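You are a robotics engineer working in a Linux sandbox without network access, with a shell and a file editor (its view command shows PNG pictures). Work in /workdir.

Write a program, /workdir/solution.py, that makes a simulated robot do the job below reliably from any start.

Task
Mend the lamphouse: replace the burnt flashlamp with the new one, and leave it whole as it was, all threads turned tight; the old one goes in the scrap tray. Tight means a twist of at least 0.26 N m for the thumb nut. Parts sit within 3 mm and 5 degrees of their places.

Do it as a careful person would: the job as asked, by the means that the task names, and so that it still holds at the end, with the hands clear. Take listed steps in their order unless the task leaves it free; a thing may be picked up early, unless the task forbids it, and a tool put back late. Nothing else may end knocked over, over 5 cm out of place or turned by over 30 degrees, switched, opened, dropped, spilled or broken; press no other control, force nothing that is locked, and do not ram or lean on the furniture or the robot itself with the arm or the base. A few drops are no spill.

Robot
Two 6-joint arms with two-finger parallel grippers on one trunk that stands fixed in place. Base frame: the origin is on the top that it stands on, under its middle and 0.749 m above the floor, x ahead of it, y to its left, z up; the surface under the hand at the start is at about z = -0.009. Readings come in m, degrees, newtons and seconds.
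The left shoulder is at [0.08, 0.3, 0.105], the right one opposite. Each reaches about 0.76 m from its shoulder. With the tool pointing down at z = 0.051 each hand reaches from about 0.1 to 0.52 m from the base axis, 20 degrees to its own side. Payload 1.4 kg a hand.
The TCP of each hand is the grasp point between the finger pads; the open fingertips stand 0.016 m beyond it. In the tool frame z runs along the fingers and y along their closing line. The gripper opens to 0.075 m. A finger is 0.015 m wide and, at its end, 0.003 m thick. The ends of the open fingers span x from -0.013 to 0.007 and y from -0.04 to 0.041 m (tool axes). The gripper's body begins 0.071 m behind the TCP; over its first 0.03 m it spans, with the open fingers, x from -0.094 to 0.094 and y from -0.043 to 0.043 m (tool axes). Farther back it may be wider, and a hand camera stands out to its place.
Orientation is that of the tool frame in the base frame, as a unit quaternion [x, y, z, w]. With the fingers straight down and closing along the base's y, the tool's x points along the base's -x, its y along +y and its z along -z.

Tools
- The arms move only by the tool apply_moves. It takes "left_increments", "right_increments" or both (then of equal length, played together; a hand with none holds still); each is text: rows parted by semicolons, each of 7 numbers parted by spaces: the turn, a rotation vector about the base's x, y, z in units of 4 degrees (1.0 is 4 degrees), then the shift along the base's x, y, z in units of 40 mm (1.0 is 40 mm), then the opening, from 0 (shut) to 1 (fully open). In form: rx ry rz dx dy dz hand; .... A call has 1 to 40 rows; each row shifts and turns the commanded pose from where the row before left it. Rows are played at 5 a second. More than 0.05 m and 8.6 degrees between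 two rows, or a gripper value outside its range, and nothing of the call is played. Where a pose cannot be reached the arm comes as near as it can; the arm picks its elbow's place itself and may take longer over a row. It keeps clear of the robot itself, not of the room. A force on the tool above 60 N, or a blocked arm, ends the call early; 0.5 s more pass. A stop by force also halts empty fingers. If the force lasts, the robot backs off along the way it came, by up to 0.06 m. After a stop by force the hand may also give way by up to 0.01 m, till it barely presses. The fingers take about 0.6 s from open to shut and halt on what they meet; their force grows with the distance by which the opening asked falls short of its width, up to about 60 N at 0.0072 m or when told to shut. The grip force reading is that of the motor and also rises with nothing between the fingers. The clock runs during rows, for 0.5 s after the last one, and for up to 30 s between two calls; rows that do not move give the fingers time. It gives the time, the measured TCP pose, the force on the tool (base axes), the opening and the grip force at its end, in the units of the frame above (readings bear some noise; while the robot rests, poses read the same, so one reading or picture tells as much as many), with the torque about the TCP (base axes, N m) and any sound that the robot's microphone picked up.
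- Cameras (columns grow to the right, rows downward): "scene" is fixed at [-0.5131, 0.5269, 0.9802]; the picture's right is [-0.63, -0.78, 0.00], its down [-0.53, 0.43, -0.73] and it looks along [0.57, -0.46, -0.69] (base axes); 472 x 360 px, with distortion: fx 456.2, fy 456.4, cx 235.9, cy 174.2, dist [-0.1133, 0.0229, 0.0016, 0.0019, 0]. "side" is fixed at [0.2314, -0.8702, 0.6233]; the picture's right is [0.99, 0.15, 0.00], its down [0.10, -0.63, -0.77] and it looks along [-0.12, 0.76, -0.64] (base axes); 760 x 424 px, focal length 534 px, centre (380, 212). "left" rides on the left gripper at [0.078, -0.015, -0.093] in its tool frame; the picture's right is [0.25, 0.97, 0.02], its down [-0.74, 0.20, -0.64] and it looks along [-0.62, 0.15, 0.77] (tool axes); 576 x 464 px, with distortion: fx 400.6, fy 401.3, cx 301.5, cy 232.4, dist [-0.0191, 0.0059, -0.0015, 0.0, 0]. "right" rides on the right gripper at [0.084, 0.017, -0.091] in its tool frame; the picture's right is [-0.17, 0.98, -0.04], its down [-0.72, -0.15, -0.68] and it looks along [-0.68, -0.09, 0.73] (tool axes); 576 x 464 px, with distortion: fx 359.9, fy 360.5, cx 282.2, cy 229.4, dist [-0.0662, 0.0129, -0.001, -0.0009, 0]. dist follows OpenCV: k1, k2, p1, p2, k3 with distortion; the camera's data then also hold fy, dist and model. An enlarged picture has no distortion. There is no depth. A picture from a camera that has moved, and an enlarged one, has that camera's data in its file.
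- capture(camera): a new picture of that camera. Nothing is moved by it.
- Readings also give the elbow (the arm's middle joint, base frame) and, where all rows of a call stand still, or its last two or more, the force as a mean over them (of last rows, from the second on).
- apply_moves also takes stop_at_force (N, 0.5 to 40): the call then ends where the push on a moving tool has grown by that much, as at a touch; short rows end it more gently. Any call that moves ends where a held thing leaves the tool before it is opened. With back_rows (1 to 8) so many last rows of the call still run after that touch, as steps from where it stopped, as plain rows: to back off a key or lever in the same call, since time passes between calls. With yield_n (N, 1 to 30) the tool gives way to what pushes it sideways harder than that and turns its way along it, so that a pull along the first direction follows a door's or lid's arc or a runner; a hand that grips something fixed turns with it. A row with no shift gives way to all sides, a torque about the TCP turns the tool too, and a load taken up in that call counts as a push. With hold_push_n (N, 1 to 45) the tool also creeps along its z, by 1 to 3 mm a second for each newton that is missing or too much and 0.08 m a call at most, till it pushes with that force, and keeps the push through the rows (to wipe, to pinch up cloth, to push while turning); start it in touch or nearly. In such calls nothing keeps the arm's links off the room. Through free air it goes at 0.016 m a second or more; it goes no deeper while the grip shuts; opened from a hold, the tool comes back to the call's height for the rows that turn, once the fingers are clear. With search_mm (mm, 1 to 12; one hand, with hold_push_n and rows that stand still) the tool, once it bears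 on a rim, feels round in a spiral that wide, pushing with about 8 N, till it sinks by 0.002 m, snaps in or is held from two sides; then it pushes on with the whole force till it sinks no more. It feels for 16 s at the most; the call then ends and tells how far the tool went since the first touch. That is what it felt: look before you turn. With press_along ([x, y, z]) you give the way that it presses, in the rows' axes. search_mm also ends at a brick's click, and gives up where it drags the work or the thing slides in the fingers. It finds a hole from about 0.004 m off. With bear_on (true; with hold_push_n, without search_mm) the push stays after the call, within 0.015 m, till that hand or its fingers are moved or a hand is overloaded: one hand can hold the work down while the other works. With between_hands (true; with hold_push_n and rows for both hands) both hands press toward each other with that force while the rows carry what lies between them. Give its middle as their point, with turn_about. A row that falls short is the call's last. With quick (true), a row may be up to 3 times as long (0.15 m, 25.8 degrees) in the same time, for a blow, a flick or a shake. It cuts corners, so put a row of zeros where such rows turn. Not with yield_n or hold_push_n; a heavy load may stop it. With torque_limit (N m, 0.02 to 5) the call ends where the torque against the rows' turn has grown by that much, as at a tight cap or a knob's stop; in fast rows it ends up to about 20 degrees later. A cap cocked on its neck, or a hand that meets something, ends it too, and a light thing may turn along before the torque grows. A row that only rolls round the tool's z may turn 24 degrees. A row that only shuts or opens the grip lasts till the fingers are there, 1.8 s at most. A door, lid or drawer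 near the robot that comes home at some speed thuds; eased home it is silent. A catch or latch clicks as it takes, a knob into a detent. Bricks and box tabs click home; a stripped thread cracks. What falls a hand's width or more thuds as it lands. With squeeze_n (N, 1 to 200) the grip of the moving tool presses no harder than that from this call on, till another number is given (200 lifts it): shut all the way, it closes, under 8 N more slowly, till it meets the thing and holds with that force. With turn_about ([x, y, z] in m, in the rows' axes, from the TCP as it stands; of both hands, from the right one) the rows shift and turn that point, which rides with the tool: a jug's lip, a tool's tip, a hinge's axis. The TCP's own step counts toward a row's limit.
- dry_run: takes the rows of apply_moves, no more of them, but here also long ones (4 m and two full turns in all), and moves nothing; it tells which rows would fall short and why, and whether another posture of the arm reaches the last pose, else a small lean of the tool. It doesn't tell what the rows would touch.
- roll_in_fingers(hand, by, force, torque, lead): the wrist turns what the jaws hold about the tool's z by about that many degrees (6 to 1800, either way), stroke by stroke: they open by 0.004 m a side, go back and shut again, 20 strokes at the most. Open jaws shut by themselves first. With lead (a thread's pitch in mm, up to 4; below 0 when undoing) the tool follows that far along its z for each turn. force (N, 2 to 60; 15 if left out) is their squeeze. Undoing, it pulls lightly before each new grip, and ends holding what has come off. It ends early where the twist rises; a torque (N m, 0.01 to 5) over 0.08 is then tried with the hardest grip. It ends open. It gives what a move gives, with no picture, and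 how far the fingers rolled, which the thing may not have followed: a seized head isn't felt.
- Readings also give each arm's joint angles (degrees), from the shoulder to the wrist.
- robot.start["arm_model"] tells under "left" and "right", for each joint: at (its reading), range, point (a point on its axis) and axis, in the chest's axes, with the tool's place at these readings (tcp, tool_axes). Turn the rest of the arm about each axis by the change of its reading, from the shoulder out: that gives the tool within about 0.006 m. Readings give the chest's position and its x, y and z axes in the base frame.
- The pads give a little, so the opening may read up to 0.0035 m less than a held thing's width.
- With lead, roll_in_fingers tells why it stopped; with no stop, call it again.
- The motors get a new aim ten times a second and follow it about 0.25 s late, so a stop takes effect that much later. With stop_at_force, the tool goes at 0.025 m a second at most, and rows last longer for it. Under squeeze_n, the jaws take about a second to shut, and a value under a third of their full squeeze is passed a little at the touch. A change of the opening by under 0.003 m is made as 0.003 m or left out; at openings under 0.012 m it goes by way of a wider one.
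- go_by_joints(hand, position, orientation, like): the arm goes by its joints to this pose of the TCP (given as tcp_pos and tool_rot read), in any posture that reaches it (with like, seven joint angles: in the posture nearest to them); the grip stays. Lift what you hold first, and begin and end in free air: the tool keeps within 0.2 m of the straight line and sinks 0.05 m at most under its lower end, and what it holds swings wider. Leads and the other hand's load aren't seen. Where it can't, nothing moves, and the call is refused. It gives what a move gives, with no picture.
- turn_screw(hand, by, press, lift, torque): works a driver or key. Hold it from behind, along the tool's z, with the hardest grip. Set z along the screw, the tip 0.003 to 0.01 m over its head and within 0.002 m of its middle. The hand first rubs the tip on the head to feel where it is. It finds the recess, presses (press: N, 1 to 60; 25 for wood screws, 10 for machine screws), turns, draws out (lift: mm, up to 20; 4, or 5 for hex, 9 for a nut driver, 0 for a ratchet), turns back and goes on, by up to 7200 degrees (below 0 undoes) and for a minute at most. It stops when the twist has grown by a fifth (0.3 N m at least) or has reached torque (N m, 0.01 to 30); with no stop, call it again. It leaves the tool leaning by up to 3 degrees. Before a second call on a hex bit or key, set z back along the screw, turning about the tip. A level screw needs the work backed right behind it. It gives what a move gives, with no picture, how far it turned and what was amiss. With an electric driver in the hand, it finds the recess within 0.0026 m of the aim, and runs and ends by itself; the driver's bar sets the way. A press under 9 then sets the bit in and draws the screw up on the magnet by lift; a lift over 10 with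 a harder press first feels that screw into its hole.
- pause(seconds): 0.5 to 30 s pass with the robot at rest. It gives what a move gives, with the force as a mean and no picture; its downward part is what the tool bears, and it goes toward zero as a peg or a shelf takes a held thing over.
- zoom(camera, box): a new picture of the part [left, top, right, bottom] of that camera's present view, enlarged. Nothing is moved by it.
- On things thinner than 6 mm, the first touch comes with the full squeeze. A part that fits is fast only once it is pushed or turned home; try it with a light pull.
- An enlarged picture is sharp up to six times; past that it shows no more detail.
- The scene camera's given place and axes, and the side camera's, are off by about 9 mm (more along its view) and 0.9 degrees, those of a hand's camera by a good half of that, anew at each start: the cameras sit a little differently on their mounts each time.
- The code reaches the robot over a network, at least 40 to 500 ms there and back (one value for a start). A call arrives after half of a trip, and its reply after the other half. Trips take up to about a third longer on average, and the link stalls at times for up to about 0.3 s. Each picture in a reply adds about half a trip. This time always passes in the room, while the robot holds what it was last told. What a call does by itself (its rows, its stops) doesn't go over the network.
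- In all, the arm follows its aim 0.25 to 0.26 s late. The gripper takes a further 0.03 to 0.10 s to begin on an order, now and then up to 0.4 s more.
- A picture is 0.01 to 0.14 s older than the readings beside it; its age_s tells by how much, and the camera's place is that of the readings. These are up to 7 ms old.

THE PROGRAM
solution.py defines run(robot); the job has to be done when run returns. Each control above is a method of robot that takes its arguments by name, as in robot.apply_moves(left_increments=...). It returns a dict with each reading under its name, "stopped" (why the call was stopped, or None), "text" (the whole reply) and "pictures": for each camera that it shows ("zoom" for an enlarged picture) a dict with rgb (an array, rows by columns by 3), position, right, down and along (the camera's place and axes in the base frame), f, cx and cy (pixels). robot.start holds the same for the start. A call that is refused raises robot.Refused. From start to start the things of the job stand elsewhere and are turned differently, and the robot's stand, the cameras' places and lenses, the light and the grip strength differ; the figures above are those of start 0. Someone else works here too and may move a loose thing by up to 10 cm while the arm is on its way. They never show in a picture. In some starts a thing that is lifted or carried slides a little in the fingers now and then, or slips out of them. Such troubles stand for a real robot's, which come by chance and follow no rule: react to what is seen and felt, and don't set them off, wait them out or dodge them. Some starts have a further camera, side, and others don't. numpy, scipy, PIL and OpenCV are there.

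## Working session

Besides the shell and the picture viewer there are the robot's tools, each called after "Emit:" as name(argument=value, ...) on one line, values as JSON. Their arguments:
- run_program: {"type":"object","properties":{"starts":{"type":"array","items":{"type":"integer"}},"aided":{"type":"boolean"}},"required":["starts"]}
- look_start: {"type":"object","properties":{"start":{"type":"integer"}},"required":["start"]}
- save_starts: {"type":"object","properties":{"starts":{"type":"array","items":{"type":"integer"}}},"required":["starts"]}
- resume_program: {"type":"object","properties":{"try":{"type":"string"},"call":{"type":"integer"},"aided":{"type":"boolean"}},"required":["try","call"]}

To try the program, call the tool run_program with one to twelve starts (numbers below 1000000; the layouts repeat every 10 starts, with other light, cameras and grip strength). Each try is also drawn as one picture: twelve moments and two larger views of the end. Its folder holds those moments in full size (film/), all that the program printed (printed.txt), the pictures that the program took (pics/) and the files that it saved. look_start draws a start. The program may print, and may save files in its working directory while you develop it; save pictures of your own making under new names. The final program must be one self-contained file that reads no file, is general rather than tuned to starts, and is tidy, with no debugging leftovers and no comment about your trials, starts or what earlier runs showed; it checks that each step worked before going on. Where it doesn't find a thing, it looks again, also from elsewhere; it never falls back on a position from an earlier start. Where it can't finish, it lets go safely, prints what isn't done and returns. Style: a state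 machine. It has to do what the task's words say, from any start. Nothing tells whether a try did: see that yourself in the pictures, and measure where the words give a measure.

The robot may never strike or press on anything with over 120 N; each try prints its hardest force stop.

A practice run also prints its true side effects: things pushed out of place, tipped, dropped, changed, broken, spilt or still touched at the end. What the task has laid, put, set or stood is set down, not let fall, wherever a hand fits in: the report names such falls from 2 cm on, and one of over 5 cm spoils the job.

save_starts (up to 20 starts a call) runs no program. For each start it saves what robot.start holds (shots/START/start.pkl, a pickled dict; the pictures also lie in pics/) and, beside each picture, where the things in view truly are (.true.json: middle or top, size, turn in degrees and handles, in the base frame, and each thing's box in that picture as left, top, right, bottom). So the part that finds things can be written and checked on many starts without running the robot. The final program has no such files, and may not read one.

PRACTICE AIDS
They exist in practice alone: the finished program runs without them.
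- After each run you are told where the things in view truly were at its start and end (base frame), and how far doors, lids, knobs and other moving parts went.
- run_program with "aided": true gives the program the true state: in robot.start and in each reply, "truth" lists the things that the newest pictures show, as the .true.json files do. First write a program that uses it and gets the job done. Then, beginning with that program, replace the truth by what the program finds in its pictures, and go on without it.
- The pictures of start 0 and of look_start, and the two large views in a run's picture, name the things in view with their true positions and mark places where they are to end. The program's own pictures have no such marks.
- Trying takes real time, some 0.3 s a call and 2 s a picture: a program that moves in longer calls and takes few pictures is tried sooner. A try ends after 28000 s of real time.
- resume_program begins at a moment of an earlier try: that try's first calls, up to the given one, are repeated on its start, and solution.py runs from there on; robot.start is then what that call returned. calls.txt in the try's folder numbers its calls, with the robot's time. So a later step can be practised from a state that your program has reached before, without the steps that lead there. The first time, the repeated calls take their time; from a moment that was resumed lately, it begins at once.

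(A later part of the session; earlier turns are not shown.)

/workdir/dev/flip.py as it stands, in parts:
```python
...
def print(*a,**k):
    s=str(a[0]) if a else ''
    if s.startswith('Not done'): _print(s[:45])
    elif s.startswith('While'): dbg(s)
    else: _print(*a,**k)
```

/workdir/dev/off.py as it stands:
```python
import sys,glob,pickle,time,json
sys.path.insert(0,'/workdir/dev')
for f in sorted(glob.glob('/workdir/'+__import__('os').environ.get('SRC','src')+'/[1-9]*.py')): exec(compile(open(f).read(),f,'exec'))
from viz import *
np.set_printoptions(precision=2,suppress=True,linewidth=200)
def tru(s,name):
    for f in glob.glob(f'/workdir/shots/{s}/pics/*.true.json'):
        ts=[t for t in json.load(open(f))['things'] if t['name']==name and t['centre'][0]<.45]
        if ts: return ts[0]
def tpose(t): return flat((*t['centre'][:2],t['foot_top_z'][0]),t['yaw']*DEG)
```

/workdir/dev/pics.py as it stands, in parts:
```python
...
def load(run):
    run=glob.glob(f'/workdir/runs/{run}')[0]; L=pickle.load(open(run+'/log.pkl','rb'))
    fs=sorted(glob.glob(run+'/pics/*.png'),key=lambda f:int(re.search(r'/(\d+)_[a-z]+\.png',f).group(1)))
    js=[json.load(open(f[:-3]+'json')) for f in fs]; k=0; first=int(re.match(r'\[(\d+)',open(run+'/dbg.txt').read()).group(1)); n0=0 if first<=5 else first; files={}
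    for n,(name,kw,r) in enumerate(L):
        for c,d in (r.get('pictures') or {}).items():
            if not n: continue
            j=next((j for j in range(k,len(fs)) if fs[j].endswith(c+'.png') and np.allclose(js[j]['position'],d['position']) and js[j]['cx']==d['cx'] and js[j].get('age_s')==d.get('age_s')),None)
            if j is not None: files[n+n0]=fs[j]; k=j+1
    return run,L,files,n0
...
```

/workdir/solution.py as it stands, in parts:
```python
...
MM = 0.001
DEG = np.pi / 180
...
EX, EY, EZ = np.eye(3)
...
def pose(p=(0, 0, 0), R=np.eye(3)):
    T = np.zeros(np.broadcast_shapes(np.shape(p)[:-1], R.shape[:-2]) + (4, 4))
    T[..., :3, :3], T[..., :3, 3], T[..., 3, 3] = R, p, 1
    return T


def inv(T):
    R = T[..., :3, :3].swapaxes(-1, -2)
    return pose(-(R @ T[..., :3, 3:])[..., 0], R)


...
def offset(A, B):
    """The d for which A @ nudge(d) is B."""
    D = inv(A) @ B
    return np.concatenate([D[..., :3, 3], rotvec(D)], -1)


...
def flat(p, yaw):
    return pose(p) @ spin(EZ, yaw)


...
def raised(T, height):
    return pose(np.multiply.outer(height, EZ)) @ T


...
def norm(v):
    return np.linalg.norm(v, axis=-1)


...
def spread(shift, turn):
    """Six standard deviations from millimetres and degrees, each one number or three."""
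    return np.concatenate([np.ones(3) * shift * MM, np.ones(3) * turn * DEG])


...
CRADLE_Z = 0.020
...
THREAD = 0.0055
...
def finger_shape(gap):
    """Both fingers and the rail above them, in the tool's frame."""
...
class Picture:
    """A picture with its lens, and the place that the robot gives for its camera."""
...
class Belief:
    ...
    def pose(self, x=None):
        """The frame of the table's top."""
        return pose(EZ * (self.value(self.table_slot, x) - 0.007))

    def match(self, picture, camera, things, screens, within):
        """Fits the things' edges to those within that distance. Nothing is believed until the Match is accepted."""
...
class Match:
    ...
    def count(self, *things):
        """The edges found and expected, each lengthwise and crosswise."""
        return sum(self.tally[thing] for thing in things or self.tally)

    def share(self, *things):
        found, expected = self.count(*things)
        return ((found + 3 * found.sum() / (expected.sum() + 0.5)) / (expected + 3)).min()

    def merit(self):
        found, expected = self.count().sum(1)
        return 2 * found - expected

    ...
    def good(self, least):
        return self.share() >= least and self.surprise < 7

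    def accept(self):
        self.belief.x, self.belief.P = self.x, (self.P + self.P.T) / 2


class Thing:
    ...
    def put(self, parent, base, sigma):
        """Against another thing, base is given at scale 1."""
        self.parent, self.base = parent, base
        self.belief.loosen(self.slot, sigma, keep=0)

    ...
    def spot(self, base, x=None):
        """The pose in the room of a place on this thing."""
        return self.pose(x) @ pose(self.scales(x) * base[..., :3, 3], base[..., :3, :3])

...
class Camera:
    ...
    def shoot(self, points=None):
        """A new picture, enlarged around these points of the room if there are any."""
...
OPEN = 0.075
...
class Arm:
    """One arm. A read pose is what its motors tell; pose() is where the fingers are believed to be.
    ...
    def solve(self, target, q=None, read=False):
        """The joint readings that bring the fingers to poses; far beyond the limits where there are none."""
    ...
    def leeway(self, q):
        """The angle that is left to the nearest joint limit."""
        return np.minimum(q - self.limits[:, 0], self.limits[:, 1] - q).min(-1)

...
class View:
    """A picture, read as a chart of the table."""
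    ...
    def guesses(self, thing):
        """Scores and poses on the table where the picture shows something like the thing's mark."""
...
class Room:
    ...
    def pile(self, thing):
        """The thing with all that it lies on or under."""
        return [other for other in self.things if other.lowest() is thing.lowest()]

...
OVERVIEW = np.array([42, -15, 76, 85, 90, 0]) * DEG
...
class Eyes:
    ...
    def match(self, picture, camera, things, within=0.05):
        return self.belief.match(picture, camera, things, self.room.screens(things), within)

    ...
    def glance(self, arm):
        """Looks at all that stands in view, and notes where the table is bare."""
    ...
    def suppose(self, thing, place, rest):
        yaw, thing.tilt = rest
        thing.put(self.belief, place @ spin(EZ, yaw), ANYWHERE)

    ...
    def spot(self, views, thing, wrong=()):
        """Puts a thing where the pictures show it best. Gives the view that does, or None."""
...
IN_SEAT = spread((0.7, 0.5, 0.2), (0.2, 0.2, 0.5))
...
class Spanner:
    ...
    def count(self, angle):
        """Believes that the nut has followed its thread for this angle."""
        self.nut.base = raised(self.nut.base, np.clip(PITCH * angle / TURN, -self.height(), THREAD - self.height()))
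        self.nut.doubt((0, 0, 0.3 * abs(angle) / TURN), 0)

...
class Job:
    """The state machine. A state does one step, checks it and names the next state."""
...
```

View /workdir/view/m.png

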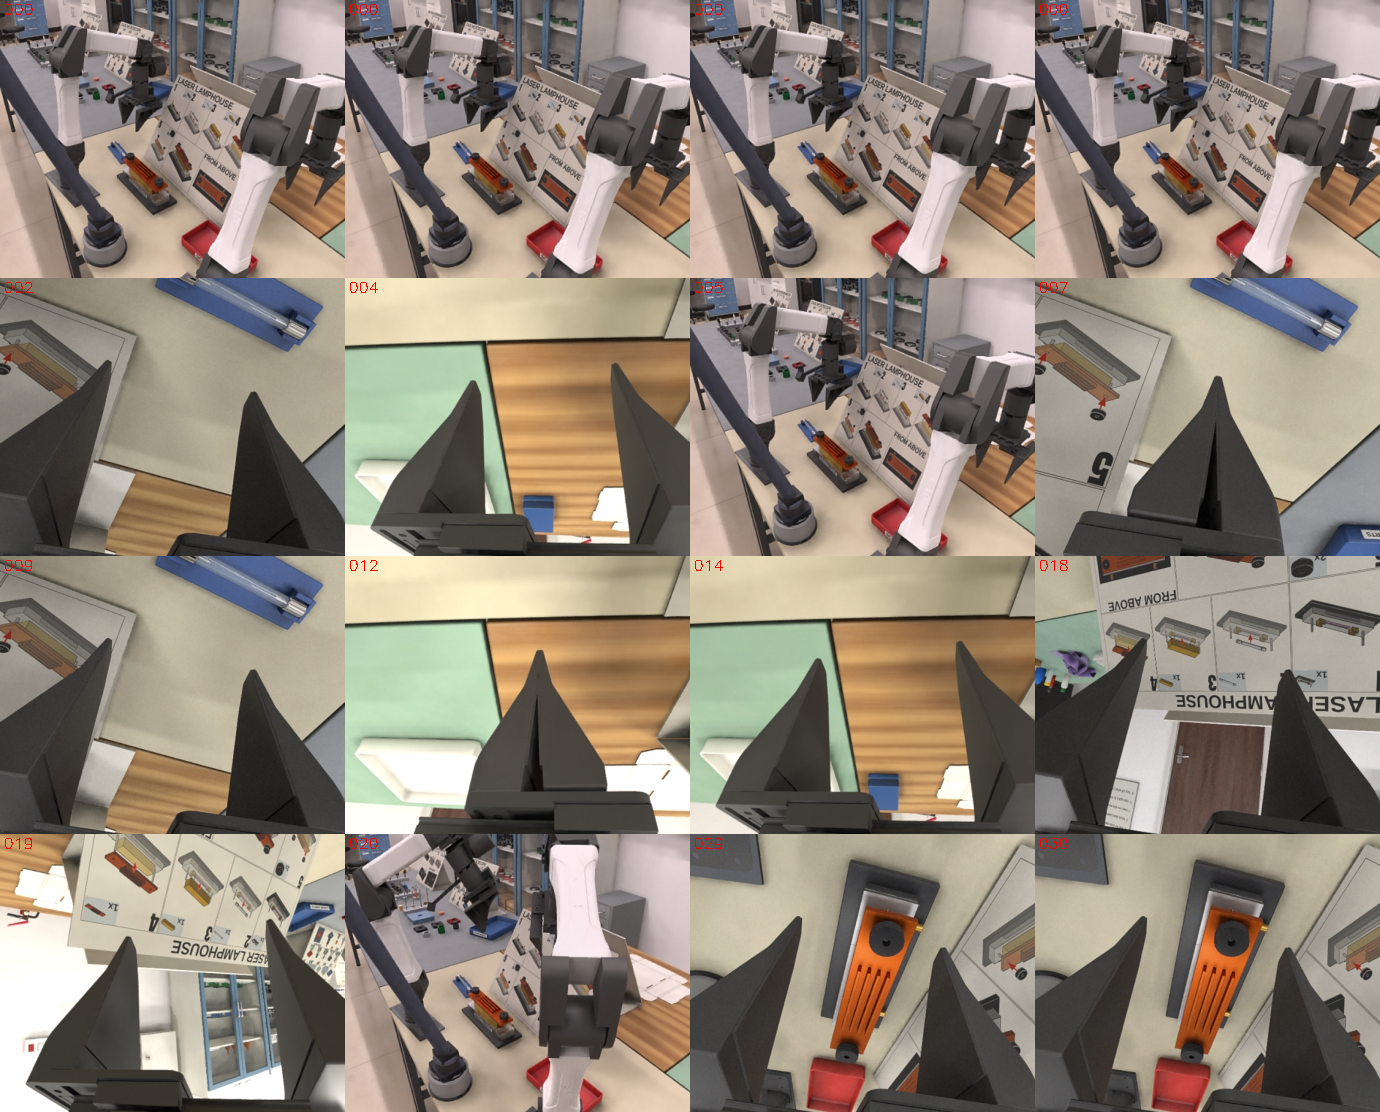

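```bash
cd /workdir; cat dev/smoke.py; echo ------; cat dev/fake.py; echo ------; grep -n '^class \|^def \|^OVERVIEW\|^ANYWHERE' solution.py; sed -n 343,384p solution.py; sed -n 1,32p runs/042_start164/calls.txt
```

```text
import pickle,sys,types,os
os.chdir('/tmp/smoke')
m=types.ModuleType('solution'); sys.modules['solution']=m
exec(compile(open('/workdir/solution.py').read(),'solution.py','exec'),m.__dict__)
class Done(BaseException): pass
class R:
    class Refused(Exception): pass
    def __init__(s): s.start=pickle.load(open('/workdir/shots/1/start.pkl','rb')); s.n=0
    def __getattr__(s,name):
        if name.startswith('__'): raise AttributeError(name)
        def f(**k):
            s.n+=1
            if s.n>9: raise Done
            return dict(s.start,stopped=None)
        return f
r=R()
try: m.run(r)
except Done: print('smoke ok after',r.n,'calls')
------
# kinematic fake: no physics, eyes replaced by truth; tests planning only
from off import *
import traceback,os,off
if os.environ.get('HOOKS'): os.environ['DBG']='/tmp/fakedbg'; exec(open('/workdir/dev/hooks.py').read(),off.__dict__)
class Fake:
    class Refused(Exception): pass
    def __init__(s,k): s.start=pickle.load(open(f'/workdir/shots/{k}/start.pkl','rb')); s.t=0; s.calls=0; s.last=s.start
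    def capture(s,camera): return {'pictures':s.start['pictures']}
    def go_by_joints(s,**k): return s.start
def layout(k,move=None,rng=None):
    L={}
    for n in ('lamphouse body','leaflet','scrap tray','lamp cradle'):
        t=next((t for t in (tru(k%10+10*j,n) for j in range(4)) if t),None)
        L[n]=flat((*t['centre'][:2],0),(wrap(t['yaw']*DEG+np.pi/2,np.pi)-np.pi/2))
        if n=='lamphouse body': sc=t['size'][0]/.23
    return L,sc
def trial(k,move=None,seed=0,verbose=True):
    rb=Fake(k); job=Job(rb); R=job.room; B=R.belief; L,sc=layout(k); B.x[R.body.size]=sc-1; B.random=np.random.default_rng(seed); rng=B.random
    stats={'minclear':1,'rows':0}; paths=[]; notes=[]
    def play(self,aims,gaps=None,**o):
        aims=self.within_limits(np.array(aims),.6*DEG); gaps=np.broadcast_to(self.asked if gaps is None else gaps,len(aims))
        T=self.read_pose(np.vstack([self.aim,aims])); d=offset(T[:-1],T[1:]); f=3 if o.get('quick') else 1
        assert norm(d[:,:3]).max()<.05*f and norm(d[:,3:]).max()<8.6*DEG*f,(norm(d[:,:3]).max(),norm(d[:,3:]).max()/DEG)
        paths.append(T[:,:3,3]); self.aim=self.q=aims[-1]; self.asked=gaps[-1]; self.gap=self.asked if self.asked else self.wide; self.solid=finger_shape(self.gap); rb.t+=.2*len(aims)+.7
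    Arm.reaim=lambda s:setattr(s,"adrift",False); Arm.play=play; Arm.refuses=lambda s,p:False; Arm.wide=0
    def clasp(s,arm,part): arm.wide=part.width*sc; arm.grip(0)
    Hands.clasp=clasp
    def td(arm,target): arm.move(target); return 0
    Hands.touch_down=staticmethod(td)
    Spanner.twist=lambda s,readings=1: (s.height()<1e-5)*.6
    Eyes.look=lambda s,*a,**k: True
    def glance(s,arm): s.bare=R.outside(CHART,R.things)<0 if hasattr(R,"outside") else R.among_things()
    Eyes.glance=glance; Eyes.measure_fingers=lambda s,a:None
    View.__init__=lambda s,*a:None
    ov=Eyes.__dict__.get('_ov',Eyes.overview); Eyes._ov=ov
    Eyes.overview=lambda s: ov(s)[:0]
    names={R.body:'lamphouse body',R.leaflet:'leaflet',R.tray:'scrap tray',R.cradle:'lamp cradle'}
    def spot(s,views,thing,wrong=()):
        thing.put(B,L[names[thing]],ANYWHERE)
        if thing is R.cradle and move:
            th=getattr(R,move); b0=th.base
            for _ in range(100):
                th.base=pose(rot(EZ*rng.uniform(0,TURN))[0]*rng.uniform(.06,.1))@b0@spin(EZ,rng.uniform(-.3,.3))
                if all(o.distance(th.rim()).min()>.015 for o in R.known(R.pile(th))) and th.base[0,3]>.1: break
            else: th.base=b0
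        return True
    Eyes.spot=spot
    go=Room.__dict__.get('_go',Room.go); Room._go=go
    rt=Room.__dict__.get('_rt',Room.route); Room._rt=rt
    def route(s,arm,goal,margin):
        t0=time.time(); p=rt(s,arm,goal,margin); c=s.clearance(arm,p).min(); stats['minclear']=min(stats['minclear'],c); stats['rows']+=len(p)
        if c<.004 or time.time()-t0>2 or len(p)>60: notes.append('route %s c=%.0f rows=%d %.1fs'%(arm.side,c*1000,len(p),time.time()-t0))
        return p
    Room.route=route
    pk=Hands.__dict__.get('_pk',Hands.pick); Hands._pk=pk
    def pick(s,arm,part,turn,hold): notes.append('%s:%s%.0f'%(part.name.split()[-1][-5:],arm.side[0].upper(),np.arcsin(hold[2,0])/DEG)); pk(s,arm,part,turn,hold)
    Hands.pick=pick
    un=Spanner.__dict__.get('_un',Spanner.undo); Spanner._un=un
    def undo(s): notes.append('stroke%s%.0f'%(s.arm.side[0].upper(),(s.high-s.low)/DEG)); un(s)
    Spanner.undo=undo
    br=Spanner.__dict__.get('_br',Spanner.braced); Spanner._br=br
    def brace(s,n):
        br(s,n)
        if not s.helper: return s
        a,ra=s.arm.bulk(s.arm.solve(s.tool(np.linspace(s.low,s.high,9))),.04); b,rb_=s.helper.arm.bulk(s.helper.arm.q)
        notes.append('brace%s%.0f/%.0fmm'%(s.arm.side[0].upper(),(s.high-s.low)/DEG,min((cdist(x,b)-rb_-ra[:,None]).min() for x in a)/MM))
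        return s
    Spanner.braced=brace; R.slippery=bool(os.environ.get('SLIP'))
    t0=time.time(); im=np.full((325,650,3),255,np.uint8); px=lambda p:np.int32(np.stack([(.65-p[...,1])*500,(.55-p[...,0])*500],-1)); ok='ok'
    def snap():
        im[cv2.resize(job.eyes.bare[::-1,::-1].astype(np.uint8),(650,325))>0]=225
        for th in R.known([R.stand]): cv2.polylines(im,[cv2.convexHull(px(th.rim()))],True,(0,0,0))
        for a in R.arms: cv2.circle(im,tuple(px(a.base).tolist()),20,(0,0,0))
    for name,f in job.STATES:
        try: f(job,R)
        except Trouble as e: ok='FAIL %s: %s'%(name,e); snap(); break
        if 'scrap' in name: snap()
    for p in paths: cv2.polylines(im,[px(p)],False,(255,120,120))
    cv2.putText(im,f'{k} {move}',(3,14),0,.5,(0,0,200))
    print(k,move,seed,ok,'sim %.0fs cpu %.0fs'%(rb.t,time.time()-t0),'clear %.0f'%(stats['minclear']*1000),'rows',stats['rows'],' '.join(notes),flush=True)
    return im
if __name__=='__main__':
    mv=None if sys.argv[1]=='-' else sys.argv[1]
    sheet([trial(k%40,mv,k) for k in map(int,sys.argv[2:])],3,'/workdir/view/m.png')
------
21:class Trouble(Exception):
28:def rot(v):
33:def rotvec(R):
38:def pose(p=(0, 0, 0), R=np.eye(3)):
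44:def inv(T):
49:def nudge(d):
54:def offset(A, B):
60:def apply(T, points):
64:def spin(axis, angle):
68:def flat(p, yaw):
72:def downward(p, yaw):
77:def raised(T, height):
81:def spun_like(T, axis, model):
88:def between(A, B, shift, turn=7 * DEG):
95:def bearing(v):
99:def wrap(angle, period=TURN):
103:def norm(v):
107:def unit(v):
111:def ramp(x, low, high):
115:def combinations(*choices):
120:def spread(shift, turn):
130:class Solid:
276:def pockets(solid, x, y, z, stuff):
286:def body_shape():
298:def cradle_shape():
303:def lamp_shape():
310:def hood_shape():
320:def plate_shape():
329:def nut_shape():
334:def tray_shape():
371:def on_leaflet(across, up):
375:def leaflet_shape():
386:def stand_shape():
395:def finger_shape(gap):
409:def hand_balls(gap, camera_y):
423:def looks_like(rgb, stuff):
440:class Picture:
482:def first_hit(placed, rays):
493:class Outline:
577:def align(slopes, place, strength, weight, prior_mean, starts, widths):
597:class Belief:
668:class Match:
702:class Thing:
767:class Part(Thing):
784:class Camera:
820:class Arm:
1080:def peaks(score, least, size, count=3):
1086:class View:
1170:class Room:
1390:OVERVIEW = np.array([42, -15, 76, 85, 90, 0]) * DEG
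1392:ANYWHERE = spread((60, 60, 0.2), (0.1, 0.1, 10))
1396:def surroundings(points):
1400:class Eyes:
1631:class Hands:
2091:def best_stroke(costs, enough):
2101:class Spanner:
2294:class Job:
2485:def run(robot):


# The leaflet is an A3 sheet on a stand. LEAFLET_INK tells how dark its print is, in squares of 15 mm.
LEAFLET_LEAN = 28 * DEG
LEAFLET_INK = """
    ..11212..1222121221.........
    .222322112221222221.........
    .2...1231.....3....214...12.
    .1...122...1..2...1122...11.
    ............................
    .........1.....131....542...
    .142....1221...2454...24651.
    .465431134321.23323..23333..
    ...2563...2331..23331.23423.
    .........................2..
    11....1...........111....1..
    23...481.........122312222..
    11...11..52.................
    ..1......57752....111111111.
    ..2.....24667753.1767777767.
    .14433.167655663.1776666677.
    .34333...147754441766777677.
    ..13432.....2575..233333333.
    .....1...........1..........
    ............................
"""


def on_leaflet(across, up):
    return np.stack(np.broadcast_arrays(across, up * np.sin(LEAFLET_LEAN) - 96.5, up * np.cos(LEAFLET_LEAN) + 1), -1)


def leaflet_shape():
    face = np.array([0, -np.cos(LEAFLET_LEAN), np.sin(LEAFLET_LEAN)])
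    leaflet = Solid().hull([corner for x in (-210, 210)
                            for corner in (on_leaflet(x, 0), on_leaflet(x, 297), (x, 96.5, 0))], PLAIN)
    for left, right, low, high in ((-210, 210, 0, 297), (-201, 201, 7, 267), (-101.5, 52, 7, 138), (58, 195.5, 38, 92)):
        corners = on_leaflet(np.array([left, right, right, left]), np.array([low, low, high, high]))
        for k in range(4):
            leaflet.line(corners[k - 1], corners[k], face, face, PLAIN, 0.3)
    return leaflet

1 0.8 s go_by_joints
2 0.9 s capture
3 1.9 s go_by_joints
4 2.0 s capture
5 2.2 s capture
6 4.0 s apply_moves
7 4.1 s capture
8 5.7 s apply_moves
9 5.8 s capture
10 7.3 s apply_moves
11 7.5 s capture
12 9.1 s apply_moves
13 9.2 s capture
14 13.8 s apply_moves
15 18.4 s apply_moves
16 18.5 s capture
17 18.7 s capture
18 18.9 s capture
19 24.5 s dry_run
20 29.7 s apply_moves
21 30.5 s go_by_joints
22 30.8 s dry_run
23 33.6 s apply_moves
24 34.5 s go_by_joints
25 34.6 s capture
26 36.6 s capture
27 37.1 s dry_run
28 42.5 s apply_moves
29 43.4 s go_by_joints
30 43.6 s dry_run
31 48.6 s apply_moves
32 49.5 s go_by_joints
```

```bash
cd /workdir; sed -n 440,482p solution.py; sed -n 597,905p solution.py; sed -n 1388,1431p solution.py
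```

```text
class Picture:
    """A picture with its lens, and the place that the robot gives for its camera."""

    def __init__(self, data, gain=None):
        rgb = np.asarray(data["rgb"], np.float32)
        if gain is None:
            level = np.percentile(rgb, 75, axis=(0, 1))
            gain = 170 / np.clip(level, 0.94 * level.mean(), 1.06 * level.mean())
        self.gain = np.float32(gain)
        self.rgb = cv2.GaussianBlur(rgb * self.gain, (0, 0), 0.7)
        self.size = np.array(self.rgb.shape[1::-1])
        self.focal = np.array([data["f"], data.get("fy", data["f"])], float)
        self.centre = np.array([data["cx"], data["cy"]], float) - 0.5
        self.dist = np.array(data.get("dist", np.zeros(5)), float)
        axes = np.array([data["right"], data["down"], data["along"]], float).T
        self.given = pose(data["position"], Rotation.from_matrix(axes).as_matrix())

    def project(self, points):
        """Pixels of points in the camera's frame."""
        points = np.asarray(points, float)
        x, y = np.moveaxis(np.clip(points[..., :2] / np.maximum(points[..., 2:], 1e-4), -1.6, 1.6), -1, 0)
        k1, k2, p1, p2, k3 = self.dist
        rr = x * x + y * y
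        grow = 1 + rr * (k1 + rr * (k2 + rr * k3))
        bent = np.stack([x * grow + 2 * p1 * x * y + p2 * (rr + 2 * x * x),
                         y * grow + p1 * (rr + 2 * y * y) + 2 * p2 * x * y], -1)
        return bent * self.focal + self.centre

    def rays(self, pixels):
        """Unit rays in the camera's frame."""
        plain = (np.reshape(pixels, (-1, 1, 2)) - self.centre) / self.focal
        straight = cv2.undistortPoints(plain, np.eye(3), self.dist)[:, 0]
        return unit(np.column_stack([straight, np.ones(len(straight))]))

    def shows(self, pixels, margin=3):
        return ((pixels > margin) & (pixels < self.size - 1 - margin)).all(-1)

    def colours(self, pixels):
        return cv2.remap(self.rgb, pixels.astype(np.float32), None, cv2.INTER_LINEAR,
                         borderMode=cv2.BORDER_REPLICATE)


def first_hit(placed, rays):
class Belief:
    """One Kalman filter over the errors of arms and cameras, the parts' scale and the things' poses."""

    def __init__(self):
        self.x, self.P = np.zeros(0), np.zeros((0, 0))
        self.random = np.random.default_rng(0)
        self.table_slot = self.add([0.008])

    def add(self, sigma):
        slot = slice(len(self.x), len(self.x) + len(sigma))
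        self.x, self.P = np.pad(self.x, (0, len(sigma))), np.pad(self.P, (0, len(sigma)))
        self.loosen(slot, sigma)
        return slot

    def loosen(self, slot, sigma, keep=1.0):
        """Keeps that share of what is known of a slot, and adds doubt."""
        self.x, self.P = self.x.copy(), self.P.copy()
        self.x[slot] *= keep
        self.P[slot] *= keep
        self.P[:, slot] *= keep
        self.P[slot, slot] += np.diag(np.square(sigma))

    def value(self, slot, x=None):
        return (self.x if x is None else x)[..., slot]

    def pose(self, x=None):
        """The frame of the table's top."""
        return pose(EZ * (self.value(self.table_slot, x) - 0.007))

    def match(self, picture, camera, things, screens, within):
        """Fits the things' edges to those within that distance. Nothing is believed until the Match is accepted."""
        def seen(x, which):
            back = inv(camera.pose(x))
            return np.array([back @ thing.placed(x) for thing in which])

        def outlines(x):
            placed = list(zip([thing.solid for thing in things + screens], seen(x, things + screens)))
            return [Outline(picture, solid, T, placed) for solid, T in placed[:len(things)]]

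        root = np.linalg.cholesky(self.P + 1e-14 * np.eye(len(self.x)))
        z, reach = np.zeros(len(self.x)), None
        while True:
            x = self.x + root @ z
            lines = outlines(x)
            shown = [k for k, line in enumerate(lines) if line.count]
            if sum(line.count for line in lines) < 12:
                return Match(self, things, lines)
            changes = np.moveaxis(seen(x + 1e-3 * root.T, things) - seen(x, things)[:, None], 1, -1)[:, :3] / 1e-3
            slopes = np.vstack([lines[k].slopes(changes[k]) for k in shown])
            blur = np.mean([lines[k].blur for k in shown])
            widest = np.clip(within * picture.focal[0] / np.median(norm(lines[shown[0]].points)), 8, 80)
            reach = reach / 2.2 if reach else np.clip(2.5 * np.percentile(norm(slopes), 85), 6 * blur, widest)
            for k in shown:
                lines[k].search(max(reach, 3 * blur))
            place, strength, weight = [np.concatenate([getattr(lines[k], name) for k in shown])
                                       for name in ("place", "strength", "weight")]
            ways = np.linalg.eigh(slopes.T @ slopes)[1][:, -6 * len(shown):]
            slopes = slopes @ ways
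            starts = self.random.normal(size=(int(2 * reach) if reach > 4 * blur else 0, ways.shape[1]))
            starts *= np.minimum(1.2, 0.4 * reach / np.sqrt(np.square(starts @ slopes.T).mean(1)))[:, None]
            step, trust = align(slopes, place, strength, weight, -z @ ways,
                                np.vstack([np.zeros(ways.shape[1]), starts]),
                                np.geomspace(max(reach / 4, blur), max(reach / 25, blur), 14))
            z = z + ways @ step
            if reach < 3 * blur:
                break
        x = self.x + root @ z
        known = ways @ ((slopes.T * (0.5 * trust / blur ** 2)) @ slopes) @ ways.T
        return Match(self, things, outlines(x), x, root @ np.linalg.solve(np.eye(len(z)) + known, root.T), norm(z))


class Match:
    """A fit to one picture: the belief it leads to, and which of the expected edges were found."""

    def __init__(self, belief, things, lines, x=None, P=None, surprise=0.0):
        self.belief, self.lines, self.x, self.P, self.surprise = belief, lines, x, P, surprise
        self.tally = {thing: np.zeros((2, 2)) for thing in things}
        for thing, line in zip(things, lines):
            if line.count and x is not None:
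                groups = np.stack([line.lengthwise, ~line.lengthwise], 1)
                self.tally[thing] = np.array([line.weight * line.support(), line.weight]) @ groups

    def count(self, *things):
        """The edges found and expected, each lengthwise and crosswise."""
        return sum(self.tally[thing] for thing in things or self.tally)

    def share(self, *things):
        found, expected = self.count(*things)
        return ((found + 3 * found.sum() / (expected.sum() + 0.5)) / (expected + 3)).min()

    def merit(self):
        found, expected = self.count().sum(1)
        return 2 * found - expected

    def beats(self, other, share):
        """Whether it finds clearly more edges than another fit does."""
        return self.merit() > other.merit() + 2 + share * min(self.count()[1].sum(), 30)

    def good(self, least):
        return self.share() >= least and self.surprise < 7

    def accept(self):
        self.belief.x, self.belief.P = self.x, (self.P + self.P.T) / 2


class Thing:
    """A solid whose pose is known against a parent: the table, another thing or a hand.

    Without a parent it has yet to be found. size is the slot of its scale. Its mark is the patch
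    of colour by which it is sought: stuff, length, width and height over the table in mm. It is
    sought within a quarter turn of its heading. On the table it lies in one of its rests: turned
    by a yaw, and tipped about its own x by a tilt."""

    def __init__(self, belief, name, solid, size, mark=None):
        self.belief, self.name, self.solid, self.size, self.mark = belief, name, solid, size, mark
        self.parent, self.base, self.heading = None, np.eye(4), -TURN / 4
        self.rests, self.tilt = [(0, 0)], 0
        self.slot = belief.add(spread(1, 1))

    def put(self, parent, base, sigma):
        """Against another thing, base is given at scale 1."""
        self.parent, self.base = parent, base
        self.belief.loosen(self.slot, sigma, keep=0)

    def doubt(self, shift, turn):
        self.belief.loosen(self.slot, spread(shift, turn))

    def scales(self, x=None):
        return np.ones(3) + self.belief.value(self.size, x)

    def scale(self):
        return self.scales().mean()

    def spot(self, base, x=None):
        """The pose in the room of a place on this thing."""
        return self.pose(x) @ pose(self.scales(x) * base[..., :3, 3], base[..., :3, :3])

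    def pose(self, x=None):
        origin = self.parent.spot(self.base, x) if isinstance(self.parent, Thing) else self.parent.pose(x) @ self.base
        return origin @ nudge(self.belief.value(self.slot, x)) @ self.tipped(self.tilt * (self.parent is self.belief))

    def middle(self):
        return np.mean(self.solid.bounds(), 0) * self.scale()

    def tipped(self, tilt):
        """Its pose on the table at this tilt, against the pose in which it would stand there."""
        if not tilt:
            return np.eye(4)
        T = spin(EX, tilt) @ pose(-self.middle())
        return raised(T, -apply(T, self.solid.corners * self.scale())[:, 2].min())

    def placed(self, x=None):
        """The map from the solid's own measures into the room."""
        return self.pose(x) @ pose(R=self.scales(x)[..., None] * np.eye(3))

    def rim(self, step=0.015):
        return apply(self.placed(), self.solid.frame(step))

    def distance(self, points):
        return self.solid.distance(apply(np.linalg.inv(self.placed()), points)) * self.scale()

    def lift(self):
        """How far over the table its frame is when it lies there."""
        return max(-self.solid.bounds()[0][2], 0) * EZ

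    def lowest(self):
        """The thing at the bottom of the pile that this one is in."""
        return self.parent.lowest() if isinstance(self.parent, Thing) else self


class Part(Thing):
    """A thing that the hands take, by its width and with the fingertips at the height tips.

    It belongs at seat on the lamphouse, and is guided for the last way down, which is entry.
    sway tells how much it tends to shift and tip between the fingers. Its heaves are the ways to
    tip it back: the hand's yaw against it, the hand's lean as it grips, and how far it can turn."""

    def __init__(self, *described, seat, entry, width, tips, squeeze, sway=1.0, round_about=False):
        super().__init__(*described)
        self.seat, self.entry, self.width, self.tips, self.squeeze = pose(seat), entry, width, tips, squeeze
        self.turns = spin(EZ, np.linspace(0, TURN, 18 if round_about else 2, endpoint=False))
        self.sway, self.haunts, self.heaves = sway, [], []

    def opening(self):
        return self.width * self.scale() + 0.015


class Camera:
    """A camera on an arm or in the room, whose given place is a little off."""

    def __init__(self, robot, belief, name, arm=None):
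        self.robot, self.belief, self.name, self.arm = robot, belief, name, arm
        self.lens = Picture(robot.capture(camera=name)["pictures"][name])
        self.mount = inv(arm.read_pose(arm.q)) @ self.lens.given if arm else self.lens.given
        self.slot = belief.add(spread((4, 4, 6), 0.3) if arm else spread((7, 7, 12), 0.9))

    def pose(self, x=None, q=None):
        bracket = self.arm.pose(x, q) @ inv(Arm.TO_FINGERS) if self.arm else np.eye(4)
        return bracket @ self.mount @ nudge(self.belief.value(self.slot, x))

    def shoot(self, points=None):
        """A new picture, enlarged around these points of the room if there are any."""
        if points is None:
            data = self.robot.capture(camera=self.name)["pictures"][self.name]
        else:
            size = self.lens.size
            pixels = np.clip(self.lens.project(apply(inv(self.pose()), points)), 0, size)
            half = size / 2 * np.clip(((np.ptp(pixels, axis=0) + 30) / size).max(), 1 / 6, 0.9)
            middle = np.clip((pixels.min(0) + pixels.max(0)) / 2, half, size - half)
            box = [int(v) for v in (*(middle - half), *(middle + half))]
            data = self.robot.zoom(camera=self.name, box=box)["pictures"]["zoom"]
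        picture = Picture(data, self.lens.gain)
        if self.arm:
            self.arm.note(picture.given @ inv(self.mount))
        return picture


# ----------------------------------------------------------------------------- the arms

OPEN = 0.075
FINGERTIP = 0.0202


class Arm:
    """One arm. A read pose is what its motors tell; pose() is where the fingers are believed to be.

    The joints are soft and have friction, so they come to rest short of their aim. The postures that have
    proved out of reach in the present step of the job are barred."""

    TO_FINGERS = pose((0, 0.0005, -0.0034))
    SLACK = np.array([0.18, 0, 0, 0.05, 0.08, 0.05]) * DEG
    PLAY = np.array([0.12, 0.06, 0.06, 0.12, 0.12, 0.12]) * DEG
    STIFFNESS = np.array([80, 80, 80, 10, 10, 10])
    WOBBLE = spread(0.25, 0.06)

    def __init__(self, robot, belief, side):
        self.robot, self.belief, self.side, self.name = robot, belief, side, side + " hand"
        model = robot.start["arm_model"][side]
        self.joints = [k for k, axis in enumerate(model["axis"]) if np.any(axis)]
        chest = np.array(robot.start["chest position"]).round(3)
        self.axes = unit(np.array(model["axis"])[self.joints])
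        self.points = np.array(model["point"])[self.joints] + chest
        self.origin = np.array(model["at"])[self.joints] * DEG
        self.limits = np.array(model["range"])[self.joints] * DEG
        self.tool = pose(model["tcp"] + chest, Rotation.from_matrix(np.array(model["tool_axes"]).T).as_matrix())
        self.base = self.points[0] * (1, 1, 0)
        self.folded = np.array([60 * np.sign(self.base[1] * self.axes[0, 2]), -8, 103, 85, 90, 0]) * DEG
        self.zero_slot = belief.add(np.array([1.5, 1, 1, 2, 2, 2]) * DEG)
        self.gain_slot = belief.add([0.005, 0.015, 0.015, 0.015, 0.008, 0.003])
        self.slack_slot = belief.add(np.array([0.06, 0.03, 0.03, 0.07, 0.07, 0.07]) * DEG)
        self.base_slot = belief.add(spread((1, 1, 3), 0.15))
        self.tool_slot = belief.add(spread(1, 0.15))
        self.play_slot = belief.add(self.PLAY)
        self.wobble_slot = belief.add(self.WOBBLE)
        self.q, self.heading, self.sag, self.held = self.origin, np.zeros(6), np.zeros(6), None
        self.take(robot.start)
        self.aim, self.asked, self.barred = self.q, self.gap, []
        self.reaim()
        self.camera = Camera(robot, belief, side, self)

    # Where things are for given joint angles

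    def links(self, q):
        """How each link has moved from its place in the arm's model."""
        R = rot((q - self.origin)[..., None] * self.axes)
        moved = pose(self.points - (R @ self.points[..., None])[..., 0], R)
        for k in range(1, 6):
            moved[..., k, :, :] = moved[..., k - 1, :, :] @ moved[..., k, :, :]
        return moved

    def true_links(self, x=None, q=None):
        q, value = self.q if q is None else q, self.belief.value
        true = (q + value(self.zero_slot, x) + value(self.gain_slot, x) * (q - self.origin) + value(self.play_slot, x)
                - (self.SLACK + value(self.slack_slot, x)) * self.heading)
        foot = pose(self.base) @ nudge(value(self.base_slot, x)) @ pose(-self.base)
        return foot[..., None, :, :] @ self.links(true)

    def read_pose(self, q):
        return self.links(q)[..., -1, :, :] @ self.tool

    def fingers(self, x=None):
        value = self.belief.value
        return self.tool @ self.TO_FINGERS @ nudge(value(self.tool_slot, x) + value(self.wobble_slot, x))

    def pose(self, x=None, q=None):
        return self.true_links(x, q)[..., -1, :, :] @ self.fingers(x)

    placed = pose

    def levers(self, links):
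        """For each joint, how the tool shifts and turns with it."""
        axes = (links[..., :3, :3] @ self.axes[..., None])[..., 0]
        points = (links[..., :3, :3] @ self.points[..., None])[..., 0] + links[..., :3, 3]
        return np.concatenate([np.cross(axes, (links[..., -1:, :, :] @ self.tool)[..., :3, 3] - points), axes], -1)

    def solve(self, target, q=None, read=False):
        """The joint readings that bring the fingers to poses; far beyond the limits where there are none."""
        if q is None:
            way, sense = bearing(target[..., :3, 3] - self.base), self.axes[0, 2]
            roll = wrap(bearing(target[..., 0]) - way - np.pi)
            q = np.stack(np.broadcast_arrays(sense * way, 0.2, 1.7, 1.2, np.pi / 2, -sense * roll), -1)
        tool = self.tool if read else self.fingers()
        for _ in range(14):
            links = self.links(q) if read else self.true_links(q=q)
            T = links[..., -1, :, :] @ tool
            miss = np.concatenate([(target - T)[..., :3, 3], rotvec(target @ inv(T))], -1)
            there = np.abs(miss).max(-1, keepdims=True) < 2e-5
            if there.all():
                break
# ----------------------------------------------------------------------------- finding and watching things

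OVERVIEW = np.array([42, -15, 76, 85, 90, 0]) * DEG
SPARSE = np.s_[35:-25:8, 35:-35:8]
ANYWHERE = spread((60, 60, 0.2), (0.1, 0.1, 10))
PROPPED = spread((60, 60, 8), (8, 6, 10))


def surroundings(points):
    return np.vstack([points + 0.012 * way for way in (EX, -EX, EY, -EY, -2 * EZ)])


class Eyes:
    """Finds things, and keeps what is believed of them true to the pictures."""

    def __init__(self, room):
        self.room, self.belief = room, room.belief
        self.bare = np.zeros(CHART.shape[:2], bool)
        self.vantages = {arm: [] for arm in room.arms}
        self.acquainted = []

    def match(self, picture, camera, things, within=0.05):
        return self.belief.match(picture, camera, things, self.room.screens(things), within)

    def fit(self, picture, camera, thing, least=0.55):
        """Fits a thing's pile, allowing for more and more movement. Gives the accepted match, or None."""
        lowest, before, best = thing.lowest(), (self.belief.x, self.belief.P), None
        for slip, toll in ((0.1, 0), (3, 0.15), (10, 0.3)):
            if lowest is self.room.tray:
                self.belief.loosen(lowest.size, [0.004 * slip, 0.004 * slip, 0])
            if lowest.parent is self.belief:
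                lowest.doubt((slip, slip, 0), (0, 0, 0.6 * slip))
            else:
                lowest.doubt((2 * slip, 0.1, slip), (0.3, 2 * slip, 0.2))
            match = self.match(picture, camera, self.room.pile(thing))
            self.belief.x, self.belief.P = before
            if match.good(least) and (best is None or match.beats(best, toll)):
                best = match
            if match.good(0.75) and match.surprise < 4:
                break
        if best:
            best.accept()
        return best
```

```bash
cd /workdir; ls runs | sed 's/_start.*//' | uniq -c | tr '\n' ' '; echo; for r in 036_start133 039_start145 042_start157 035_start120 034_start110 032_start100; do echo $r $(ls runs/$r/pics 2>/dev/null | grep png | sort -n | head -26 | sed 's/.png//' | tr '\n' ' '); done; cat runs/042_start164/pics/030_left.json; echo; cat dev/off.py | head -30; sed -n 2294,2345p solution.py
```

```text
      1 002       1 003       3 004       1 005       2 006       1 007       1 008       1 009       1 010       1 011       3 013      12 014       4 015       6 016       5 017      12 018       5 019      12 020       1 021      12 022      12 023       9 024      10 025      12 026      12 027      12 028       1 029      12 030       7 031      12 032       3 033      12 034      12 035      12 036      12 037      12 038      12 039       8 040       6 041      12 042 
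036_start133 000_left 000_right 000_scene 000_side 002_left 004_right 005_scene 007_left 009_left 011_right 014_right 018_left 019_right 020_scene 029_left 030_left 039_right 040_right 049_left 050_left 054_left 055_left 060_left 061_left 066_left 067_left
039_start145 000_left 000_right 000_scene 000_side 002_left 004_right 005_scene 007_left 009_left 012_right 014_right 018_left 020_right 021_scene 031_left 032_left 041_right 042_right 051_left 056_left 062_left 063_zoom 069_left 070_zoom 075_left 076_left
042_start157 000_left 000_right 000_scene 000_side 002_left 004_right 005_scene 007_left 009_left 012_right 014_right 018_left 020_right 021_scene 031_left 032_left 041_right 042_zoom 047_right 048_right 057_left 061_left 067_left 068_zoom 073_left 074_left
035_start120 000_left 000_right 000_scene 000_side 002_left 004_right 005_scene 007_left 009_left 011_right 014_right 018_left 019_right 020_scene 029_right 030_right 035_right 036_right 045_left 046_left 055_right 056_right 061_right 062_right 066_right 067_right
034_start110 000_left 000_right 000_scene 000_side 002_left 004_right 005_scene 007_left 009_left 012_right 014_right 018_left 019_right 020_scene 029_right 030_right 035_right 036_right 045_left 046_left 055_right 056_right 061_right 062_right 067_right 068_right
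032_start100 000_left 000_right 000_scene 000_side 002_left 004_right 005_scene 007_left 009_left 012_right 014_right 018_left 019_right 021_scene 031_right 032_right 037_right 038_right 047_left 048_left 057_right 058_right 063_right 064_right 069_right 070_right
{"position": [0.2017, 0.2956, 0.2303], "right": [0.9915, 0.1123, -0.065], "down": [0.1268, -0.734, 0.6672], "along": [0.0272, -0.6698, -0.7421], "f": 421.7, "cx": 289.3, "cy": 218.1, "fy": 421.3, "dist": [-0.0649, 0.0418, -0.0006, -0.0016, 0], "model": "radial", "age_s": 0.032}
import sys,glob,pickle,time,json
sys.path.insert(0,'/workdir/dev')
for f in sorted(glob.glob('/workdir/'+__import__('os').environ.get('SRC','src')+'/[1-9]*.py')): exec(compile(open(f).read(),f,'exec'))
from viz import *
np.set_printoptions(precision=2,suppress=True,linewidth=200)
def tru(s,name):
    for f in glob.glob(f'/workdir/shots/{s}/pics/*.true.json'):
        ts=[t for t in json.load(open(f))['things'] if t['name']==name and t['centre'][0]<.45]
        if ts: return ts[0]
def tpose(t): return flat((*t['centre'][:2],t['foot_top_z'][0]),t['yaw']*DEG)
class Job:
    """The state machine. A state does one step, checks it and names the next state."""

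    TRIES = 5
    STATES = [
        ("find the things", lambda job, room: job.survey()),
        ("loosen the first thumb nut", lambda job, room: job.loosen(room.nuts[0])),
        ("loosen the second thumb nut", lambda job, room: job.loosen(room.nuts[1])),
        ("take off the second thumb nut", lambda job, room: job.take_off(room.nuts[1])),
        ("take off the first thumb nut", lambda job, room: job.take_off(room.nuts[0])),
        ("lift off the clamp plate", lambda job, room: job.lift_off(room.plate)),
        ("lift off the reflector hood", lambda job, room: job.lift_off(room.hood)),
        ("lay the burnt flashlamp in the scrap tray", lambda job, room: job.scrap()),
        ("fit the new flashlamp", lambda job, room: job.fit(room.new_lamp)),
        ("fit the reflector hood", lambda job, room: job.fit(room.hood)),
        ("fit the clamp plate", lambda job, room: job.fit(room.plate)),
        ("screw on the first thumb nut", lambda job, room: job.screw_on(room.nuts[0])),
        ("screw on the second thumb nut", lambda job, room: job.screw_on(room.nuts[1])),
        ("draw the second thumb nut snug", lambda job, room: job.tighten(room.nuts[1], SNUG)),
        ("tighten the first thumb nut", lambda job, room: job.tighten(room.nuts[0], TIGHT)),
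        ("tighten the second thumb nut", lambda job, room: job.tighten(room.nuts[1], TIGHT)),
        ("try both thumb nuts again", lambda job, room: job.try_nuts()),
        ("look the work over", lambda job, room: job.look_over()),
        ("take the hands away", lambda job, room: job.withdraw()),
    ]

    def __init__(self, robot):
        self.robot, self.room = robot, Room(robot)
        self.eyes = Eyes(self.room)
        self.hands = Hands(self.room, self.eyes)
        self.state, self.failures, self.twists, self.home = 0, 0, {}, None

    def survey(self):
        room = self.room
        for part in (room.old_lamp, room.hood, room.plate):
            part.put(room.body, part.seat, IN_SEAT)
        for nut in room.nuts:
            nut.put(room.body, raised(nut.seat, 0.0004 - THREAD), spread((0.1, 0.1, 0.8), 0.2))
        room.new_lamp.put(room.cradle, pose(CRADLE_Z * EZ), spread((1.5, 0.7, 0.3), (0.2, 0.2, 0.8)))
        self.eyes.survey()
        self.home = room.body.pose()
        for part in (room.plate, room.hood):
            self.hands.book(part)

    def set_straight(self, inward=0.0):
        """Has the lamphouse stand about as it did at first, or by so much nearer to the robot's middle."""
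        goal = pose(-inward * np.sign(self.home[1, 3]) * EY) @ self.home
        for _ in range(3):
            astray = offset(self.room.body.pose(), goal) * (1, 1, 0, 0, 0, 1)
            if norm(astray / (spread(22, 10) if self.failures < 3 else spread(38, 22))) < 1:
                return
            self.hands.shove(astray)
```

```bash
cd /workdir; grep -n -A14 'def note' solution.py; cat dev/viz.py | head -40; cat > dev/t39.py <<'E'
# replay the survey on saved pictures; leaflet estimate vs truth.  python3 dev/t39.py [-v] run-folder...
from off import *
import os
from PIL import Image
def data(f): return dict(json.load(open(f[:-3]+'json')),rgb=np.array(Image.open(f).convert('RGB')))
class Rb:
    def __init__(s,d):
        s.k=int(d.split('start')[-1]); s.start=pickle.load(open(f'/workdir/shots/{s.k%10}/start.pkl','rb'))
        s.fs=sorted(glob.glob(d+'/pics/*.png'),key=lambda f:int(f.split('/')[-1].split('_')[0])); s.next=None; s.d=d
    def capture(s,camera): return {'pictures':{camera:data(s.next or f'{s.d}/pics/000_{camera}.png')}}
Arm.reaim=lambda s:None
def truth(k):
    t=next(t for t in (tru(k%10+10*j,'leaflet') for j in range(4)) if t)
    return flat((*t['centre'][:2],0),t['yaw']*DEG)
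def setup(d):
    rb=Rb(d); job=Job(rb); R,E=job.room,job.eyes
    of=lambda n:[f for f in rb.fs if f.endswith(n+'.png')]
    def at(arm,f,gap=OPEN):
        rb.next=f; T=Picture(data(f)).given@inv(arm.camera.mount)
        for q0 in (arm.q,OVERVIEW,None):
            q=arm.solve(T,q0,read=True)
            if arm.leeway(q)>-.1: break
        arm.heading=np.sign(q-arm.q); arm.q=q; arm.gap=gap; arm.solid=finger_shape(gap)
    for part in (R.old_lamp,R.hood,R.plate): part.put(R.body,part.seat,IN_SEAT)
    for nut in R.nuts: nut.put(R.body,raised(nut.seat,.0004-THREAD),spread((.1,.1,.8),.2))
    R.new_lamp.put(R.cradle,pose(CRADLE_Z*EZ),spread((1.5,.7,.3),(.2,.2,.8)))
    for arm in R.arms:
        for f,g in zip(of(arm.side)[2:4],(0,OPEN)):
            at(arm,f,g); m=E.match(arm.camera.shoot(),arm.camera,[arm])
            if m.good(.5): m.accept()
    views=[]
    for arm in R.arms: at(arm,of(arm.side)[4]); views.append(View(R,arm.camera))
    rb.next=of('scene')[2]; views.append(View(R,R.camera))
    later=[f for f in rb.fs[rb.fs.index(rb.next)+1:][:14] if f.endswith(('left.png','right.png'))]
    return rb,R,E,views,at,later
def err(T,k): e=offset(truth(k),T); return '(%4.0f %4.0f %3.0f)'%(e[0]/MM,e[1]/MM,e[5]/DEG)
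def one(d,v=False):
    rb,R,E,views,at,later=setup(d); L=R.leaflet; out=[]
    now=lambda:err(L.pose(),rb.k) if L.parent else 'NONE'
    if v:
        for view in views:
            for sc,pl in view.guesses(L):
                E.suppose(L,pl,L.rests[0]); m=E.match(view.picture,view.camera,[L],within=.018); L.parent=None
                print('  ',view.camera.name,'%.2f'%sc,err(pl,rb.k),'share %.2f surprise %.1f'%(m.share(),m.surprise),m.count().round(0).tolist())
    for thing in (L,R.body,R.tray,R.cradle):
        first=E.spot(views,thing)
        if thing is L: out.append((first.camera.name if first else '-')+now())
        for view in [w for w in views if first and w is not first]:
            m=E.match(view.picture,view.camera,R.pile(thing))
            if m.good(.6) and m.merit()>4: m.accept()
    out.append(now()); last=None
    for f in later:
        arm=R.arms[f.endswith('right.png')]; p=json.load(open(f[:-3]+'json'))['position']
        if last and norm(np.subtract(p,last))<.002: continue
        last=p; at(arm,f); E.glance(arm)
        if v: print('  ',f[-14:],now())
    print(d.split('/')[-1],*out,now(),flush=True)
if __name__=='__main__':
    for d in [a for a in sys.argv[1:] if a!='-v']:
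        try: one(d,'-v' in sys.argv)
        except Exception as e: print(d,'ERR',repr(e))
E
python3 - <<'E'
import pickle
for k in (4,14,24,34,1,11):
    s=pickle.load(open(f'/workdir/shots/{k}/start.pkl','rb')); print(k,s['left_joint angles'],s['right_joint angles'])
E
time python3 dev/t39.py -v runs/042_start164 runs/039_start154
```

```text
950:    def note(self, read):
951-        self.passes(self.solve(read, self.q, read=True))
952-
953-    def passes(self, q):
954-        self.heading = np.clip(self.heading + (q - self.q) / (0.2 * DEG), -1, 1)
955-        self.q = q
956-
957-    def take(self, reply, lead_in=None):
958-        """Takes in the readings of a reply; lead_in is the way that the joints last went."""
959-        def reading(name):
960-            return reply[f"{self.side}_{name}"]
961-
962-        q = self.solve(pose(reading("tcp_pos"), Rotation.from_quat(reading("tool_rot")).as_matrix()),
963-                       np.array(reading("joint angles"))[self.joints] * DEG, read=True)
964-        keep = 0.95 * np.exp(-np.abs(q - self.q).max() / (25 * DEG))
import cv2,numpy as np
def draw(pic,outs,k=2,crop=None,label=''):
    im=cv2.resize(np.clip(pic.rgb,0,255).astype(np.uint8),None,fx=k,fy=k,interpolation=cv2.INTER_CUBIC)
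    for o in outs:
        if not o.count: continue
        s=o.support()
        for p,v in zip(o.pixels,s):
            c=(0,255,0) if v>0.2 else (255,0,255)
            cv2.circle(im,tuple(int(round(x*8)) for x in (p+0.5)*k-0.5),8,c,-1,cv2.LINE_AA,3)
    cv2.putText(im,label,(3,14),0,0.5,(255,255,0),1)
    return im
def sheet(ims,n,f):
    h=max(i.shape[0] for i in ims);w=max(i.shape[1] for i in ims)
    S=np.zeros((h*((len(ims)+n-1)//n),w*n,3),np.uint8)
    for k,i in enumerate(ims): S[k//n*h:k//n*h+i.shape[0],k%n*w:k%n*w+i.shape[1]]=i
    cv2.imwrite(f,S[:,:,::-1])
def plot(x,y,c=None,label='',W=480,H=330,line=False):
    im=np.full((H,W,3),255,np.uint8); x=np.asarray(x,float); y=np.asarray(y,float)
    lo=np.array([x.min(),y.min()]); sp=np.array([np.ptp(x),np.ptp(y)])+1e-9
    P=lambda a,b:(int(40+(a-lo[0])/sp[0]*(W-50)),int(H-20-(b-lo[1])/sp[1]*(H-40)))
    for k in (0,1):
        st=10**np.floor(np.log10(sp[k]/3)); st*=1 if sp[k]/st<9 else 2 if sp[k]/st<18 else 5
        for v in np.arange(np.ceil(lo[k]/st)*st,lo[k]+sp[k],st):
            p=P(v,v)[k]; cv2.line(im,*(((p,0),(p,H)) if k==0 else ((0,p),(W,p))),(215,215,215)); cv2.putText(im,'%g'%round(v,6),(p,H-5) if k==0 else (0,p),0,.38,(0,0,0))
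    cols=[(200,0,0),(0,140,0),(0,0,220),(200,130,0),(150,0,180),(0,160,170),(90,90,90)]
    for i in range(len(x)):
        col=cols[0 if c is None else int(c[i])%7]; cv2.circle(im,P(x[i],y[i]),2,col,-1)
        if line and i and (c is None or c[i]==c[i-1]): cv2.line(im,P(x[i-1],y[i-1]),P(x[i],y[i]),col)
    cv2.putText(im,label,(50,13),0,.45,(0,0,0)); return im
4 [0.6, 4.3, 0.0, 101.6, 74.6, 89.7, 0.7] [0.5, 26.2, 0.0, 73.3, 82.6, 89.6, 0.6]
14 [0.6, 4.3, 0.0, 101.6, 74.6, 89.7, 0.7] [0.5, 26.3, 0.0, 73.2, 82.6, 89.6, 0.6]
24 [0.6, 4.2, 0.0, 101.6, 74.6, 89.8, 0.7] [0.5, 26.1, 0.0, 73.3, 82.5, 89.5, 0.6]
34 [0.6, 4.3, 0.0, 101.6, 74.6, 89.7, 0.6] [0.5, 26.3, 0.0, 73.2, 82.6, 89.6, 0.6]
1 [0.6, 4.3, 0.0, 99.6, 76.8, 89.5, 0.4] [0.5, 26.3, 0.0, 73.7, 81.5, 89.6, 0.4]
11 [0.6, 4.3, 0.0, 99.6, 76.8, 89.5, 0.4] [0.5, 26.3, 0.0, 73.7, 81.5, 89.6, 0.4]
runs/042_start164 ERR StopIteration()
runs/039_start154 ERR StopIteration()
real	0m2.948s
user	0m3.905s
sys	0m0.127s
```

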